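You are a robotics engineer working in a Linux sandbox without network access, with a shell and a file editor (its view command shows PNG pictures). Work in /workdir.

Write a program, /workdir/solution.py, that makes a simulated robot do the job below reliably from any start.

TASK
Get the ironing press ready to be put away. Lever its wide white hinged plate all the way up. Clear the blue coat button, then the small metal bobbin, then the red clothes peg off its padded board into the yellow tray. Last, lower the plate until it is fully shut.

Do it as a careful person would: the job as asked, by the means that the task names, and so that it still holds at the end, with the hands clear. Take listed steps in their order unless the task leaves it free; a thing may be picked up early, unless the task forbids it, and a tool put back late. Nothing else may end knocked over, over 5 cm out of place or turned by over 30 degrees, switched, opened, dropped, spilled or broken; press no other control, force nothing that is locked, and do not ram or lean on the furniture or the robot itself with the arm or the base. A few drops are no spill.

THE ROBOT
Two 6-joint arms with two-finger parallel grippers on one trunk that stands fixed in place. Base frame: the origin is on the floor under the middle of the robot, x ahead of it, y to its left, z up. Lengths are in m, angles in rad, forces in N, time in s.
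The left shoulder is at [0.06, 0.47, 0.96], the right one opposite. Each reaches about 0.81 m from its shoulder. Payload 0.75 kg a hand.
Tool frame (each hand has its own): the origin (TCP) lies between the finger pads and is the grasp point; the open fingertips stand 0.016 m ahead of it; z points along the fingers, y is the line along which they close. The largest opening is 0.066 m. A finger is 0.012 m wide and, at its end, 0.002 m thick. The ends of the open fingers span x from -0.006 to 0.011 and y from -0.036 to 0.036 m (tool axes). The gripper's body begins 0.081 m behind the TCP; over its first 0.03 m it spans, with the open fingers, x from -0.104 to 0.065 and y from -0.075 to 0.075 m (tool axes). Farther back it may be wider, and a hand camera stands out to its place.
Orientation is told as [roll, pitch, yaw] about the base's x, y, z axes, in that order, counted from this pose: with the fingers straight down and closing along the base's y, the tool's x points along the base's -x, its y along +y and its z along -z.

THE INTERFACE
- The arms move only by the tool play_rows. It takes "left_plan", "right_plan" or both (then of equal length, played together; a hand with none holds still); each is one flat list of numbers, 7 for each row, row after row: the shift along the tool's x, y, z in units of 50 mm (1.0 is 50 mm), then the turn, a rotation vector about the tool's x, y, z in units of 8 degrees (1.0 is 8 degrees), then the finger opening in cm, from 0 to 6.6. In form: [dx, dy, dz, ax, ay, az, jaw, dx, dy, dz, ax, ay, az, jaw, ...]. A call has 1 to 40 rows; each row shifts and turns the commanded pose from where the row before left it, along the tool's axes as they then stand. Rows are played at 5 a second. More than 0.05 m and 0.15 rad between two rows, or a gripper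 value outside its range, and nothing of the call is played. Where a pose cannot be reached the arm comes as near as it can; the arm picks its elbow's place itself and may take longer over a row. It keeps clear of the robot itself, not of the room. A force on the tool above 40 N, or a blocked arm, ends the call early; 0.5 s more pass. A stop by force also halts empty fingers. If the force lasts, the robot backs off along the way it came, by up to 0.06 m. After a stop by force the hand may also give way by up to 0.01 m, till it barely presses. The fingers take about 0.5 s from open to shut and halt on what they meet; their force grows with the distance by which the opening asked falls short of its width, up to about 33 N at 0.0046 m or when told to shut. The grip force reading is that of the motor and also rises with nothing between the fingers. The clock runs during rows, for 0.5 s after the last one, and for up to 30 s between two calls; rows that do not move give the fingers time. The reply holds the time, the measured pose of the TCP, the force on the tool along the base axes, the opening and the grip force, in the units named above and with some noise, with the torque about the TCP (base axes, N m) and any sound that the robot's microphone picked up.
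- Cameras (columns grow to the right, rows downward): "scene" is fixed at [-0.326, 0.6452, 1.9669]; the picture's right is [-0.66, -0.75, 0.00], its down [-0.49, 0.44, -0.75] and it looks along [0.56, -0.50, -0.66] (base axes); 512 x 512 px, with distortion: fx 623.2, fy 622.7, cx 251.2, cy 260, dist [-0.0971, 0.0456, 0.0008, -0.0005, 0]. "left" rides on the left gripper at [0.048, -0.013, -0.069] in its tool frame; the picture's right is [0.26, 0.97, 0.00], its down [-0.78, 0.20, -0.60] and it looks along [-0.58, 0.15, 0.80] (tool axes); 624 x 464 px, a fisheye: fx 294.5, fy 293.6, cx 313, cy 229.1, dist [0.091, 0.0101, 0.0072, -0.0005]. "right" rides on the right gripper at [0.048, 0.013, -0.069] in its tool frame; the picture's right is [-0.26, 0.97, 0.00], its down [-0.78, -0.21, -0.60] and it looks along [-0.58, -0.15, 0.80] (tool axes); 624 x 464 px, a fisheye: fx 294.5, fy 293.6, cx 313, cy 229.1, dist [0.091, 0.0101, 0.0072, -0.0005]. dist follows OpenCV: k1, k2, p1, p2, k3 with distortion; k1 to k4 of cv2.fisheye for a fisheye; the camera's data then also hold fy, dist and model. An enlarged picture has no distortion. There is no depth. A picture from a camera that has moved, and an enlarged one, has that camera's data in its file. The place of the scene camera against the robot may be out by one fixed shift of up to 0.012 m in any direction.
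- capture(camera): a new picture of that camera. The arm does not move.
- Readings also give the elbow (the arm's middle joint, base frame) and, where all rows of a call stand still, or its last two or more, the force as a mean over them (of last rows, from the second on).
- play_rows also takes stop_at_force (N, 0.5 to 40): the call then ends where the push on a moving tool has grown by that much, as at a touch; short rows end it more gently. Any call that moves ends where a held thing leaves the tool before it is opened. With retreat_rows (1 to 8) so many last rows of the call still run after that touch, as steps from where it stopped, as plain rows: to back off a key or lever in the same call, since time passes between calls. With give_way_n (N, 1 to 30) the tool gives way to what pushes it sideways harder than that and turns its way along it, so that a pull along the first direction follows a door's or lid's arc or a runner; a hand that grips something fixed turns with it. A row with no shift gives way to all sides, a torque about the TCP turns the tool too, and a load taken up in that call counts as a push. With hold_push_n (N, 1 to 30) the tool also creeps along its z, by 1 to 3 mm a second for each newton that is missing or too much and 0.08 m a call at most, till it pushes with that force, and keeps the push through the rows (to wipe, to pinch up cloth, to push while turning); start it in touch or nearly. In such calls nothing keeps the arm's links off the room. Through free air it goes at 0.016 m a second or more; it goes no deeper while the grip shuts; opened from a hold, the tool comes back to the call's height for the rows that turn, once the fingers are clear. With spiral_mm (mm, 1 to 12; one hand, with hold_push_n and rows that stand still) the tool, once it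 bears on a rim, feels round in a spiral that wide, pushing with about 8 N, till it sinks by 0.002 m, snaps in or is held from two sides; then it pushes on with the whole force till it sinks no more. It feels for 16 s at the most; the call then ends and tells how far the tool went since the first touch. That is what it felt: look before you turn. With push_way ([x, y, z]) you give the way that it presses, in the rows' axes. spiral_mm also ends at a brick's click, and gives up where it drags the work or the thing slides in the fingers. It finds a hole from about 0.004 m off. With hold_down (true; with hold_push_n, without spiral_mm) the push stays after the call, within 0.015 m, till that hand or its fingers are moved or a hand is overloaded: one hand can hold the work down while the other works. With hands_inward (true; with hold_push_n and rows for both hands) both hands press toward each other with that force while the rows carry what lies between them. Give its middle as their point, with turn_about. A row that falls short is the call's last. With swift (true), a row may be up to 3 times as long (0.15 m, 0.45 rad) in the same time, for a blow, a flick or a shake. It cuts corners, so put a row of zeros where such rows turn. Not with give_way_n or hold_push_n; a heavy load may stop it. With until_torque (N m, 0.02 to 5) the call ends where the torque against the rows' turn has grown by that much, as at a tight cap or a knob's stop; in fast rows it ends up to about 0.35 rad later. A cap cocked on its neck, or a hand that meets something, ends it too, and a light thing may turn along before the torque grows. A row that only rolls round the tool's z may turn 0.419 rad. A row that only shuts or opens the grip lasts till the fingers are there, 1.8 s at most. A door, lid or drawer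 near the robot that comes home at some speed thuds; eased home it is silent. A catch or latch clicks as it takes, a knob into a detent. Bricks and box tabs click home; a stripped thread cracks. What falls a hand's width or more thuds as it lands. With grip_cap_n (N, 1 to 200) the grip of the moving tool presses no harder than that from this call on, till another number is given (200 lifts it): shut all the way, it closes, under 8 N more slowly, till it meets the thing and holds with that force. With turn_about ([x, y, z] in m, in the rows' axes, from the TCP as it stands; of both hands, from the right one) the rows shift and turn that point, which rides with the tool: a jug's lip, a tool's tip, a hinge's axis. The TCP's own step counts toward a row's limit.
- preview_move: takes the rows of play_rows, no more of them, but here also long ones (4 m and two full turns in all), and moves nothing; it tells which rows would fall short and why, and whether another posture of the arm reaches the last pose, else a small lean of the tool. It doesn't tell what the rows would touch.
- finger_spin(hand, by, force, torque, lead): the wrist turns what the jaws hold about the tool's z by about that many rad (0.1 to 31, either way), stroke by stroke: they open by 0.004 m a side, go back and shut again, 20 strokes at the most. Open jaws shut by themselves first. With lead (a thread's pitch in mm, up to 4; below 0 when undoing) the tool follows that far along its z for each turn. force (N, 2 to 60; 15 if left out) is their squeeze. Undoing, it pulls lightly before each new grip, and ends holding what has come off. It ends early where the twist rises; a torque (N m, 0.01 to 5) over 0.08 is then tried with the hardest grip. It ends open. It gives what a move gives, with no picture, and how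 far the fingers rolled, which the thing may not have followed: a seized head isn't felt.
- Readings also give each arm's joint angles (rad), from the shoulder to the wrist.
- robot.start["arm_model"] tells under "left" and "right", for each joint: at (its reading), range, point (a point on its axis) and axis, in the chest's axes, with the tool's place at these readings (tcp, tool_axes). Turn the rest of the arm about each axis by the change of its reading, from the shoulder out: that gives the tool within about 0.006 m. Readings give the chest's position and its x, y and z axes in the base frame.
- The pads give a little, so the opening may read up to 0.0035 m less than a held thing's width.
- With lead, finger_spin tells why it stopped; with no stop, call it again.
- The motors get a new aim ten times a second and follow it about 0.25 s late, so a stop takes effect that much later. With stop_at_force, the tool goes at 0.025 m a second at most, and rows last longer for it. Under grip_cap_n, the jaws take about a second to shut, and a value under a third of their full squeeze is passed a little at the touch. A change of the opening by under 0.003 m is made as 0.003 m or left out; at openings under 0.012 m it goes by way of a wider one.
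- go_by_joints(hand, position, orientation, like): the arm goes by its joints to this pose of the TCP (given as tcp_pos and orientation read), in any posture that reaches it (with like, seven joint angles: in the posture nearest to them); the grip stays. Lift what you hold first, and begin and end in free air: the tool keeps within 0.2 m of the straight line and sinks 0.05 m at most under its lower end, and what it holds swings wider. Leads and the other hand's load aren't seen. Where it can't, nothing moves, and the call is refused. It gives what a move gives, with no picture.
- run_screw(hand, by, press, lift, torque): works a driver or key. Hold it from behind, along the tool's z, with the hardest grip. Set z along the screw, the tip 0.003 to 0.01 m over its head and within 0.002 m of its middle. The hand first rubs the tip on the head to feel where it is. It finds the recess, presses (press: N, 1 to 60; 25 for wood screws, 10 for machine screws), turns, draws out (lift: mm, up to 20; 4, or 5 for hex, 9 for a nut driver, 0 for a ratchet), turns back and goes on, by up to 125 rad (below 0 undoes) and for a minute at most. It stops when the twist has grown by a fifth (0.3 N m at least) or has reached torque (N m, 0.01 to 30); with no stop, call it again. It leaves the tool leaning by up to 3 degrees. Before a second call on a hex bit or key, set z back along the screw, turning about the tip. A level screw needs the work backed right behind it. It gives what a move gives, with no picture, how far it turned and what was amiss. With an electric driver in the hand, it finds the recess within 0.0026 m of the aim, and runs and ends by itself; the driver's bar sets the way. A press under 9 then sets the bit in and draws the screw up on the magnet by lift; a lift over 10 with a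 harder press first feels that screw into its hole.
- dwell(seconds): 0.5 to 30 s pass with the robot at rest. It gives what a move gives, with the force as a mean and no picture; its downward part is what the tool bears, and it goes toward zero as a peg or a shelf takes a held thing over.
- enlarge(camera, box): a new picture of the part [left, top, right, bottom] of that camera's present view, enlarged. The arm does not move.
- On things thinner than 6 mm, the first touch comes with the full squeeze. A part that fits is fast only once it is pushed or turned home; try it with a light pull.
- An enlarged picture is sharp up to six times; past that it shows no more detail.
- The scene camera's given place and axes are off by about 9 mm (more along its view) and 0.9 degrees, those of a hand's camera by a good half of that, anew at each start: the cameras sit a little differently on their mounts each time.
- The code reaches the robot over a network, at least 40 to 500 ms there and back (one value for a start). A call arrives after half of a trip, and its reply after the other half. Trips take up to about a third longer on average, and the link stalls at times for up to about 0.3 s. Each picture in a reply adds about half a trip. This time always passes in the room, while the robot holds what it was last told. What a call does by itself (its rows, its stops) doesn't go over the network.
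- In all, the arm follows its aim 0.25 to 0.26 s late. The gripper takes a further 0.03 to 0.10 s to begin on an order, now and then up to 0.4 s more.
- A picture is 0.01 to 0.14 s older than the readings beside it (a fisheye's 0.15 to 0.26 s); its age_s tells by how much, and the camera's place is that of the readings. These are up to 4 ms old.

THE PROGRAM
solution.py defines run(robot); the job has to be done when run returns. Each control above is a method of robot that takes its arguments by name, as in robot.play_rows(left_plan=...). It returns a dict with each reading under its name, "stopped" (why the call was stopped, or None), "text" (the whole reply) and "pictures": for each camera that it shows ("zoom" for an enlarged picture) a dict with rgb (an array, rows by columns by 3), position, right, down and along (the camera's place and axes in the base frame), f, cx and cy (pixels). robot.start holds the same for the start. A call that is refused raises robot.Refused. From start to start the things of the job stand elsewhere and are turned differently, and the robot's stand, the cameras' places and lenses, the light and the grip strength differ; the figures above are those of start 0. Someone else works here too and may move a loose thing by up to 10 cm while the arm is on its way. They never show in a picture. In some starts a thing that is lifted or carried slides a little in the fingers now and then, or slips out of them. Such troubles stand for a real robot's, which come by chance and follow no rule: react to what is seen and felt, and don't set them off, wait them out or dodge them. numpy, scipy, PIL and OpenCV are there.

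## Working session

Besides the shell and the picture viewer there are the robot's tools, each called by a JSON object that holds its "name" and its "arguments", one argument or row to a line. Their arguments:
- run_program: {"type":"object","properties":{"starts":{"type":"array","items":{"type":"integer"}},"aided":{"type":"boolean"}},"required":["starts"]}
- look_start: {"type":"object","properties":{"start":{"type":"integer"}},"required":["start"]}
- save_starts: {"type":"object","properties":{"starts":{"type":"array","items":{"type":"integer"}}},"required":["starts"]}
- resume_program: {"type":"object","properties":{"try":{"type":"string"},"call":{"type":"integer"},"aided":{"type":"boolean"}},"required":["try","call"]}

Start 0 reads:
t: 0.0
left_tcp_pos: [0.3007, 0.4706, 1.1575]
left_orientation: [0.0, 0.009, 0.0]
left_contact_force: [-0.8, 1.5, 0.5]
left_ft_torque: [0.02, 0.01, 0.0]
left_width: 0.0659
left_gripper_force: 0.1
left_joint angles: [-0.002, -0.335, 0.0, 1.587, 0.0, 1.899, -0.003]
left_elbow: [0.018, 0.4701, 1.2629]
right_tcp_pos: [0.3006, -0.47, 1.1584]
right_orientation: [0.002, 0.005, 0.002]
right_contact_force: [0.7, -0.9, -0.1]
right_ft_torque: [0.03, 0.04, 0.01]
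right_width: 0.0659
right_gripper_force: 0.1
right_joint angles: [-0.002, -0.335, 0.0, 1.583, 0.002, 1.901, -0.002]
right_elbow: [0.0172, -0.4701, 1.2629]
chest position: [0.0002, -0.0001, 0.9602]
chest axes: [[1.0, 0.0, 0.0], [0.0, 1.0, 0.0], [0.0, 0.0, 1.0]]
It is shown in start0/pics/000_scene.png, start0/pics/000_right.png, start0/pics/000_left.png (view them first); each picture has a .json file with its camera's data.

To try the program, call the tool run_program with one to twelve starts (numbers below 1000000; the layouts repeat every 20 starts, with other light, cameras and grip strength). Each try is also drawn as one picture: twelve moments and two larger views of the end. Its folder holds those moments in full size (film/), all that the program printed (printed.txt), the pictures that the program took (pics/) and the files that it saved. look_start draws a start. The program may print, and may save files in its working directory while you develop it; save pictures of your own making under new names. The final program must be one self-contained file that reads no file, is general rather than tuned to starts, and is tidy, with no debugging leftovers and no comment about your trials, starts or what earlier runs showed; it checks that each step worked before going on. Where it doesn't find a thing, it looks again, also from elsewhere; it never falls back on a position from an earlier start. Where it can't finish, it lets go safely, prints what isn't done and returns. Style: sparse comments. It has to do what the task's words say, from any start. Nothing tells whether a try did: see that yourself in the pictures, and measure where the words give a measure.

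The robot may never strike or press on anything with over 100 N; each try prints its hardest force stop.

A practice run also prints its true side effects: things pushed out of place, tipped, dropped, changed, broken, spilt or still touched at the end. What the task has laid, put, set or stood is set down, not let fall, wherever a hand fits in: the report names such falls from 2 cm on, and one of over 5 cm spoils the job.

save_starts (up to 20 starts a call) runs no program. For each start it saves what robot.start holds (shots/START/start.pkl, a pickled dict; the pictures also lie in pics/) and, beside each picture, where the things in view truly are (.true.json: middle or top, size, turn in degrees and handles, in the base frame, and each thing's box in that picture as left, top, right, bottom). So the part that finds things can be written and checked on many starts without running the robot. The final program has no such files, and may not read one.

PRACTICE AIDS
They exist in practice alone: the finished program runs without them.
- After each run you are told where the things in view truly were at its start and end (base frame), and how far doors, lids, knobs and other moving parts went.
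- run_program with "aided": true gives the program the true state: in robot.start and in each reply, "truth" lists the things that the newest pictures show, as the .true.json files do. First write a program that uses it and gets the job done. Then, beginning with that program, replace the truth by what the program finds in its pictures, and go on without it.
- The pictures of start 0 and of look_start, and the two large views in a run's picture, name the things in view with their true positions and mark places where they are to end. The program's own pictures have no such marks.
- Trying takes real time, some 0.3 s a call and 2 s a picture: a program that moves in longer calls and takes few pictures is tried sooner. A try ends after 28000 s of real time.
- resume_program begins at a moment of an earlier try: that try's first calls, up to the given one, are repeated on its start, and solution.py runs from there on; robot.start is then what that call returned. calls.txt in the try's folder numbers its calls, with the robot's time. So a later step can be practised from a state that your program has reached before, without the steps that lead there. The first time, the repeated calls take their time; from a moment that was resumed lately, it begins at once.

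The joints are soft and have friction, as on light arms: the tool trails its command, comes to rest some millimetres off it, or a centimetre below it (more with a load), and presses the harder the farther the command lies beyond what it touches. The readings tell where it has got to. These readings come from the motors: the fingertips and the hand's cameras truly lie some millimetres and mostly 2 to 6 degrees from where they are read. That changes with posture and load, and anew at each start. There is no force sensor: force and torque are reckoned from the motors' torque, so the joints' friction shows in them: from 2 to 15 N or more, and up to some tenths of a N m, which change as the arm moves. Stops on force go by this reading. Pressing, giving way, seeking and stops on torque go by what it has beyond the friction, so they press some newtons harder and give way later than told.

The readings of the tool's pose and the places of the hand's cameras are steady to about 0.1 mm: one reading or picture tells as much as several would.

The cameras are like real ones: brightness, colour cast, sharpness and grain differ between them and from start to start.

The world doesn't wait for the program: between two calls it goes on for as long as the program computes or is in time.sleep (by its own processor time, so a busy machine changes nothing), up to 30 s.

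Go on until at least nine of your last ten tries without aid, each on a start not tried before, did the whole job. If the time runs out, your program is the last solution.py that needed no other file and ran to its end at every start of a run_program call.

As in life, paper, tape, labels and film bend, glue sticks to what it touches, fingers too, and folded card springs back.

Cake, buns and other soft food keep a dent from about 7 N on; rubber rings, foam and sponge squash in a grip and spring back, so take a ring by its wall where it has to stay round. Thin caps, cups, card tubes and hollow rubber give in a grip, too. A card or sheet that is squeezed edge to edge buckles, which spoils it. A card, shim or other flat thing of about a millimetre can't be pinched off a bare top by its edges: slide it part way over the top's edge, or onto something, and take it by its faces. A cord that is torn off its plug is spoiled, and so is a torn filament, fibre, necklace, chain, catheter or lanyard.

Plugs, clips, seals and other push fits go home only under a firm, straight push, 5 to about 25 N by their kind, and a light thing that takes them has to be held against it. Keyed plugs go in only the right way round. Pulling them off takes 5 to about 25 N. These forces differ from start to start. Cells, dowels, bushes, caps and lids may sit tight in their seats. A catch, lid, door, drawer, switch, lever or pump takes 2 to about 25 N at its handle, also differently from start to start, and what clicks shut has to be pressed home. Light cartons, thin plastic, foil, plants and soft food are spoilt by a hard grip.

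```bash
cd /workdir; ls -laR . | head -50; cat start0/pics/*.json; nproc; free -g; python3 -c "import cv2, numpy, scipy; print(cv2.__version__, numpy.__version__, scipy.__version__)"
```

```text
.:
total 16
drwxr-xr-x  4 agent agent 4096 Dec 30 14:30 .
drwxr-xr-x 22 root  root  4096 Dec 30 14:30 ..
drwxr-xr-x  2 agent agent 4096 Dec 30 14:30 pics
drwxr-xr-x  3 agent agent 4096 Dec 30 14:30 start0

./pics:
total 8
drwxr-xr-x 2 agent agent 4096 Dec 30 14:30 .
drwxr-xr-x 4 agent agent 4096 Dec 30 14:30 ..

./start0:
total 12
drwxr-xr-x 3 agent agent 4096 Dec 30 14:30 .
drwxr-xr-x 4 agent agent 4096 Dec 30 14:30 ..
drwxr-xr-x 2 agent agent 4096 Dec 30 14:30 pics

./start0/pics:
total 1144
drwxr-xr-x 2 agent agent   4096 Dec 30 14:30 .
drwxr-xr-x 3 agent agent   4096 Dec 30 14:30 ..
-rw-r--r-- 1 agent agent    272 Jan  1  1970 000_left.json
-rw-r--r-- 1 agent agent 395266 Jan  1  1970 000_left.png
-rw-r--r-- 1 agent agent    274 Jan  1  1970 000_right.json
-rw-r--r-- 1 agent agent 347223 Jan  1  1970 000_right.png
-rw-r--r-- 1 agent agent    276 Jan  1  1970 000_scene.json
-rw-r--r-- 1 agent agent 405387 Jan  1  1970 000_scene.png
{"position": [0.2542, 0.4582, 1.2282], "right": [-0.2556, 0.9667, 0.0004], "down": [0.7803, 0.2061, 0.5904], "along": [0.5708, 0.1513, -0.807], "f": 294.5, "cx": 313.0, "cy": 229.1, "fy": 293.6, "dist": [0.091, 0.0101, 0.0072, -0.0005], "model": "fisheye", "age_s": 0.222}{"position": [0.2536, -0.4567, 1.2282], "right": [0.255, 0.967, -0.0016], "down": [0.7787, -0.2044, 0.5932], "along": [0.5732, -0.1525, -0.8051], "f": 294.5, "cx": 313.0, "cy": 229.1, "fy": 293.6, "dist": [0.091, 0.0101, 0.0072, -0.0005], "model": "fisheye", "age_s": 0.226}{"position": [-0.326, 0.6452, 1.9669], "right": [-0.6637, -0.748, 0.0], "down": [-0.492, 0.4366, -0.7532], "along":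 [0.5634, -0.4999, -0.6578], "f": 623.2, "cx": 251.2, "cy": 260.0, "fy": 622.7, "dist": [-0.0971, 0.0456, 0.0008, -0.0005, 0], "model": "radial", "age_s": 0.085}2
               total        used        free      shared  buff/cache   available
Mem:               3           0           3           0           0           3
Swap:              0           0           0
4.12.0 2.3.5 1.16.1
```

View /workdir/start0/pics/000_scene.png

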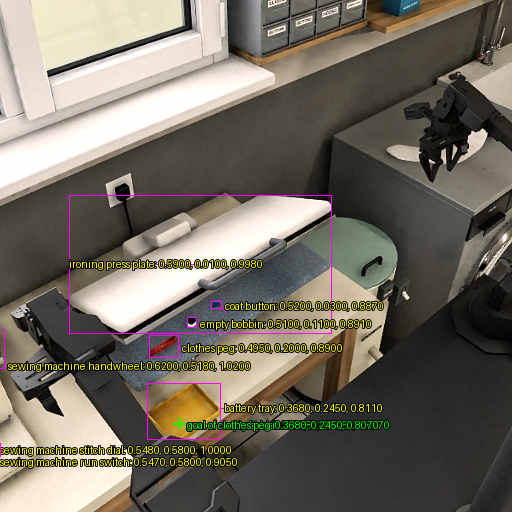

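View /workdir/start0/pics/000_right.png

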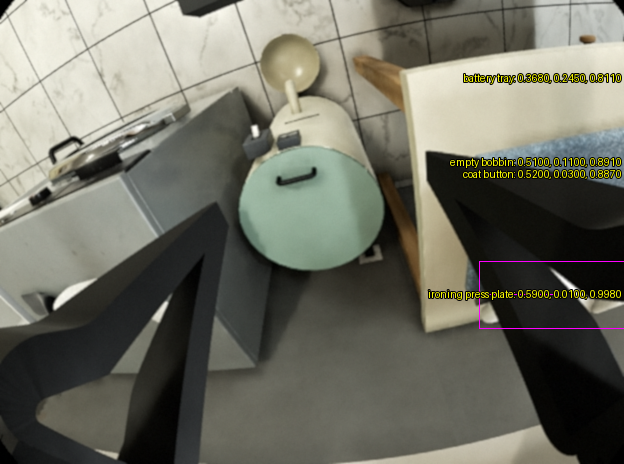

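View /workdir/start0/pics/000_left.png

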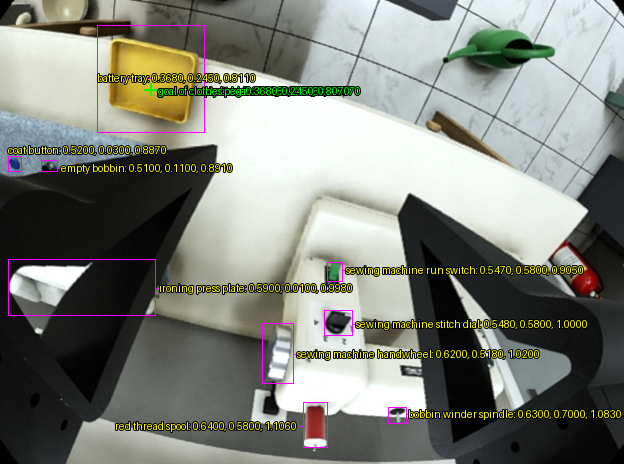

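{"name": "save_starts", "arguments": {
  "starts": [0,1,2,3,4,5,6,7,8,9,10,11,12,13,14,15,16,17,18,19]
}}

```text
shots/0: start.pkl, pics/000_scene.true.json, pics/000_right.true.json, pics/000_left.true.json
shots/1: start.pkl, pics/000_scene.true.json, pics/000_right.true.json, pics/000_left.true.json
shots/2: start.pkl, pics/000_scene.true.json, pics/000_right.true.json, pics/000_left.true.json
shots/3: start.pkl, pics/000_scene.true.json, pics/000_right.true.json, pics/000_left.true.json
shots/4: start.pkl, pics/000_scene.true.json, pics/000_right.true.json, pics/000_left.true.json
shots/5: start.pkl, pics/000_scene.true.json, pics/000_right.true.json, pics/000_left.true.json
shots/6: start.pkl, pics/000_scene.true.json, pics/000_right.true.json, pics/000_left.true.json
shots/7: start.pkl, pics/000_scene.true.json, pics/000_right.true.json, pics/000_left.true.json
shots/8: start.pkl, pics/000_scene.true.json, pics/000_right.true.json, pics/000_left.true.json
shots/9: start.pkl, pics/000_scene.true.json, pics/000_right.true.json, pics/000_left.true.json
shots/10: start.pkl, pics/000_scene.true.json, pics/000_right.true.json, pics/000_left.true.json
shots/11: start.pkl, pics/000_scene.true.json, pics/000_right.true.json, pics/000_left.true.json
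shots/12: start.pkl, pics/000_scene.true.json, pics/000_right.true.json, pics/000_left.true.json
shots/13: start.pkl, pics/000_scene.true.json, pics/000_right.true.json, pics/000_left.true.json
shots/14: start.pkl, pics/000_scene.true.json, pics/000_right.true.json, pics/000_left.true.json
shots/15: start.pkl, pics/000_scene.true.json, pics/000_right.true.json, pics/000_left.true.json
shots/16: start.pkl, pics/000_scene.true.json, pics/000_right.true.json, pics/000_left.true.json
shots/17: start.pkl, pics/000_scene.true.json, pics/000_right.true.json, pics/000_left.true.json
shots/18: start.pkl, pics/000_scene.true.json, pics/000_right.true.json, pics/000_left.true.json
shots/19: start.pkl, pics/000_scene.true.json, pics/000_right.true.json, pics/000_left.true.json
```

```bash
cd /workdir; ls -R shots/0; cat shots/0/pics/000_scene.true.json; echo; python3 -c "
import pickle
s=pickle.load(open('shots/0/start.pkl','rb'))
for k,v in s.items():
    if k=='pictures':
        for c,p in v.items(): print(c,{a:(b.shape if hasattr(b,'shape') else b) for a,b in p.items()})
    else: print(k,':',v)
"
```

```text
shots/0:
pics
start.pkl

shots/0/pics:
000_left.json
000_left.png
000_left.true.json
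000_right.json
000_right.png
000_right.true.json
000_scene.json
000_scene.png
000_scene.true.json
{"time_s": 0.0, "things": [{"name": "ironing press plate", "centre": [0.59, 0.01, 0.998], "handles": [[0.416, 0.01, 1.075]], "moves": "turns", "axis": [0.0, 1.0, 0.0], "pivot": [0.76, 0.01, 0.95], "now": 25.0, "shut_open": [0.0, 60.0], "box": [69, 195, 331, 333]}, {"name": "coat button", "centre": [0.52, 0.03, 0.887], "size": [0.022, 0.022, 0.004], "yaw": 90.0, "tilt": 0, "foot_top_z": [0.885, 0.889], "box": [211, 301, 221, 308]}, {"name": "battery tray", "centre": [0.368, 0.245, 0.811], "size": [0.13, 0.1, 0.022], "yaw": 89.0, "tilt": 0, "foot_top_z": [0.8, 0.822], "box": [147, 383, 220, 439]}, {"name": "empty bobbin", "centre": [0.51, 0.11, 0.891], "size": [0.021, 0.021, 0.012], "yaw": 90.0, "tilt": 0, "foot_top_z": [0.885, 0.897], "box": [187, 317, 196, 327]}, {"name": "clothes peg", "centre": [0.495, 0.2, 0.89], "size": [0.074, 0.014, 0.011], "yaw": 90.0, "tilt": 0, "foot_top_z": [0.885, 0.896], "box": [149, 335, 178, 357]}, {"name": "sewing machine stitch dial", "centre": [0.548, 0.58, 1.0], "handles": [[0.541, 0.58, 1.0]], "moves": "turns", "axis": [1.0, 0.0, 0.0], "pivot": [0.56, 0.58, 1.0], "now": 0.0, "shut_open": [0.0, 180.0], "box": [-16, 389, -12, 398]}, {"name": "sewing machine handwheel", "centre": [0.62, 0.518, 1.02], "handles": [[0.62, 0.518, 1.02]], "moves": "turns", "axis": [0.0, -1.0, 0.0], "pivot": [0.62, 0.52, 1.02], "now": 0.0, "shut_open": [0.0, 360.0], "box": [-16, 329, 4, 368]}, {"name": "red thread spool", "centre": [0.64, 0.58, 1.106], "size": [0.028, 0.028, 0.052], "yaw": 90.0, "tilt": 0, "foot_top_z": [1.08, 1.132]}, {"name": "sewing machine run switch", "centre": [0.547, 0.58, 0.905], "handles": [[0.541, 0.58, 0.902]], "moves": "turns", "axis":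 [0.0, 1.0, 0.0], "pivot": [0.558, 0.58, 0.91], "now": -0.0, "shut_open": [0.0, 50.0], "box": [-15, 413, -1, 429]}, {"name": "bobbin winder spindle", "centre": [0.63, 0.7, 1.083], "moves": "turns", "axis": [0.0, 0.0, 1.0], "pivot": [0.63, 0.7, 1.08], "now": 0.0, "shut_open": [0.0, 360.0]}]}
stopped : None
text : t: 0.0
left_tcp_pos: [0.3007, 0.4706, 1.1575]
left_orientation: [0.0, 0.009, 0.0]
left_contact_force: [-0.8, 1.5, 0.5]
left_ft_torque: [0.02, 0.01, 0.0]
left_width: 0.0659
left_gripper_force: 0.1
left_joint angles: [-0.002, -0.335, 0.0, 1.587, 0.0, 1.899, -0.003]
left_elbow: [0.018, 0.4701, 1.2629]
right_tcp_pos: [0.3006, -0.47, 1.1584]
right_orientation: [0.002, 0.005, 0.002]
right_contact_force: [0.7, -0.9, -0.1]
right_ft_torque: [0.03, 0.04, 0.01]
right_width: 0.0659
right_gripper_force: 0.1
right_joint angles: [-0.002, -0.335, 0.0, 1.583, 0.002, 1.901, -0.002]
right_elbow: [0.0172, -0.4701, 1.2629]
chest position: [0.0002, -0.0001, 0.9602]
chest axes: [[1.0, 0.0, 0.0], [0.0, 1.0, 0.0], [0.0, 0.0, 1.0]]
t : 0.0
left_tcp_pos : [0.3007, 0.4706, 1.1575]
left_orientation : [0.0, 0.009, 0.0]
left_contact_force : [-0.8, 1.5, 0.5]
left_ft_torque : [0.02, 0.01, 0.0]
left_width : 0.0659
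left_gripper_force : 0.1
left_joint angles : [-0.002, -0.335, 0.0, 1.587, 0.0, 1.899, -0.003]
left_elbow : [0.018, 0.4701, 1.2629]
right_tcp_pos : [0.3006, -0.47, 1.1584]
right_orientation : [0.002, 0.005, 0.002]
right_contact_force : [0.7, -0.9, -0.1]
right_ft_torque : [0.03, 0.04, 0.01]
right_width : 0.0659
right_gripper_force : 0.1
right_joint angles : [-0.002, -0.335, 0.0, 1.583, 0.002, 1.901, -0.002]
right_elbow : [0.0172, -0.4701, 1.2629]
chest position : [0.0002, -0.0001, 0.9602]
chest axes : [[1.0, 0.0, 0.0], [0.0, 1.0, 0.0], [0.0, 0.0, 1.0]]
scene {'position': (3,), 'right': (3,), 'down': (3,), 'along': (3,), 'f': 623.2, 'cx': 251.2, 'cy': 260.0, 'fy': 622.7, 'dist': (5,), 'model': 'radial', 'age_s': 0.085, 'rgb': (512, 512, 3)}
right {'position': (3,), 'right': (3,), 'down': (3,), 'along': (3,), 'f': 294.5, 'cx': 313.0, 'cy': 229.1, 'fy': 293.6, 'dist': (4,), 'model': 'fisheye', 'age_s': 0.226, 'rgb': (464, 624, 3)}
left {'position': (3,), 'right': (3,), 'down': (3,), 'along': (3,), 'f': 294.5, 'cx': 313.0, 'cy': 229.1, 'fy': 293.6, 'dist': (4,), 'model': 'fisheye', 'age_s': 0.222, 'rgb': (464, 624, 3)}
arm_model : {'left': {'at': [-0.00209, -0.33493, 0.0, 1.58598, -0.00017, 1.89979, -0.00349], 'range': [[-3.05433, 3.05433], [-1.81514, 1.22173], [0.0, 0.0], [0.03491, 3.10669], [-3.05433, 3.05433], [-1.8326, 2.19911], [-3.05433, 3.05433]], 'point': [[0.06, 0.47, -0.048], [0.06, 0.47, 0.0], [0.06, 0.47, 0.0], [0.0176, 0.4699, 0.3029], [0.2075, 0.4703, 0.3658], [0.3024, 0.4705, 0.3972], [0.3015, 0.4705, 0.2925]], 'axis': [[0.0, 0.0, -1.0], [-0.0021, 1.0, 0.0], [0.0, 0.0, 0.0], [-0.0021, 1.0, 0.0], [-0.9493, -0.002, -0.3144], [-0.0021, 1.0, 0.0001], [0.0092, -0.0001, 1.0]], 'slides': [False, False, False, False, False, False, False], 'tcp': [0.3007, 0.4705, 0.1975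], 'tool_axes': [[-1.0, 0.0006, 0.0084], [0.0006, 1.0, 0.0001], [-0.0084, 0.0001, -1.0]]}, 'right': {'at': [-0.00087, -0.3358, 0.0, 1.58319, 0.0014, 1.90031, -0.00227], 'range': [[-3.05433, 3.05433], [-1.81514, 1.22173], [0.0, 0.0], [0.03491, 3.10669], [-3.05433, 3.05433], [-1.8326, 2.19911], [-3.05433, 3.05433]], 'point': [[0.06, -0.47, -0.0481], [0.06, -0.47, 0.0], [0.06, -0.47, 0.0], [0.0173, -0.47, 0.3029], [0.207, -0.4701, 0.3664], [0.3018, -0.4702, 0.3982], [0.3012, -0.4701, 0.2935]], 'axis': [[0.0, 0.0, 1.0], [0.0009, 1.0, 0.0], [0.0, 0.0, 0.0], [0.0009, 1.0, 0.0], [0.9482, -0.0008, 0.3178], [0.0004, 1.0, 0.0014], [-0.0061, 0.0014, -1.0]], 'slides': [False, False, False, False, False, False, False], 'tcp': [0.3007, -0.4699, 0.1985], 'tool_axes': [[-1.0, -0.0011, 0.0053], [-0.0011, 1.0, 0.0014], [-0.0053, 0.0014, -1.0]]}}
```

```bash
cd /workdir; python3 -c "
import pickle, numpy as np, cv2
ims=[]
for i in range(20):
    s=pickle.load(open(f'shots/{i}/start.pkl','rb'))
    im=s['pictures']['scene']['rgb'].copy()
    cv2.putText(im,str(i),(5,25),0,0.8,(255,255,0),2)
    ims.append(im)
for k in range(4):
    sub=ims[k*6:k*6+6]
    while len(sub)<6: sub.append(np.zeros_like(ims[0]))
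    m=np.vstack([np.hstack(sub[:3]),np.hstack(sub[3:])])
    cv2.imwrite(f'pics/m{k}.png',m[:,:,::-1])
"
```

```text
(no output)
```

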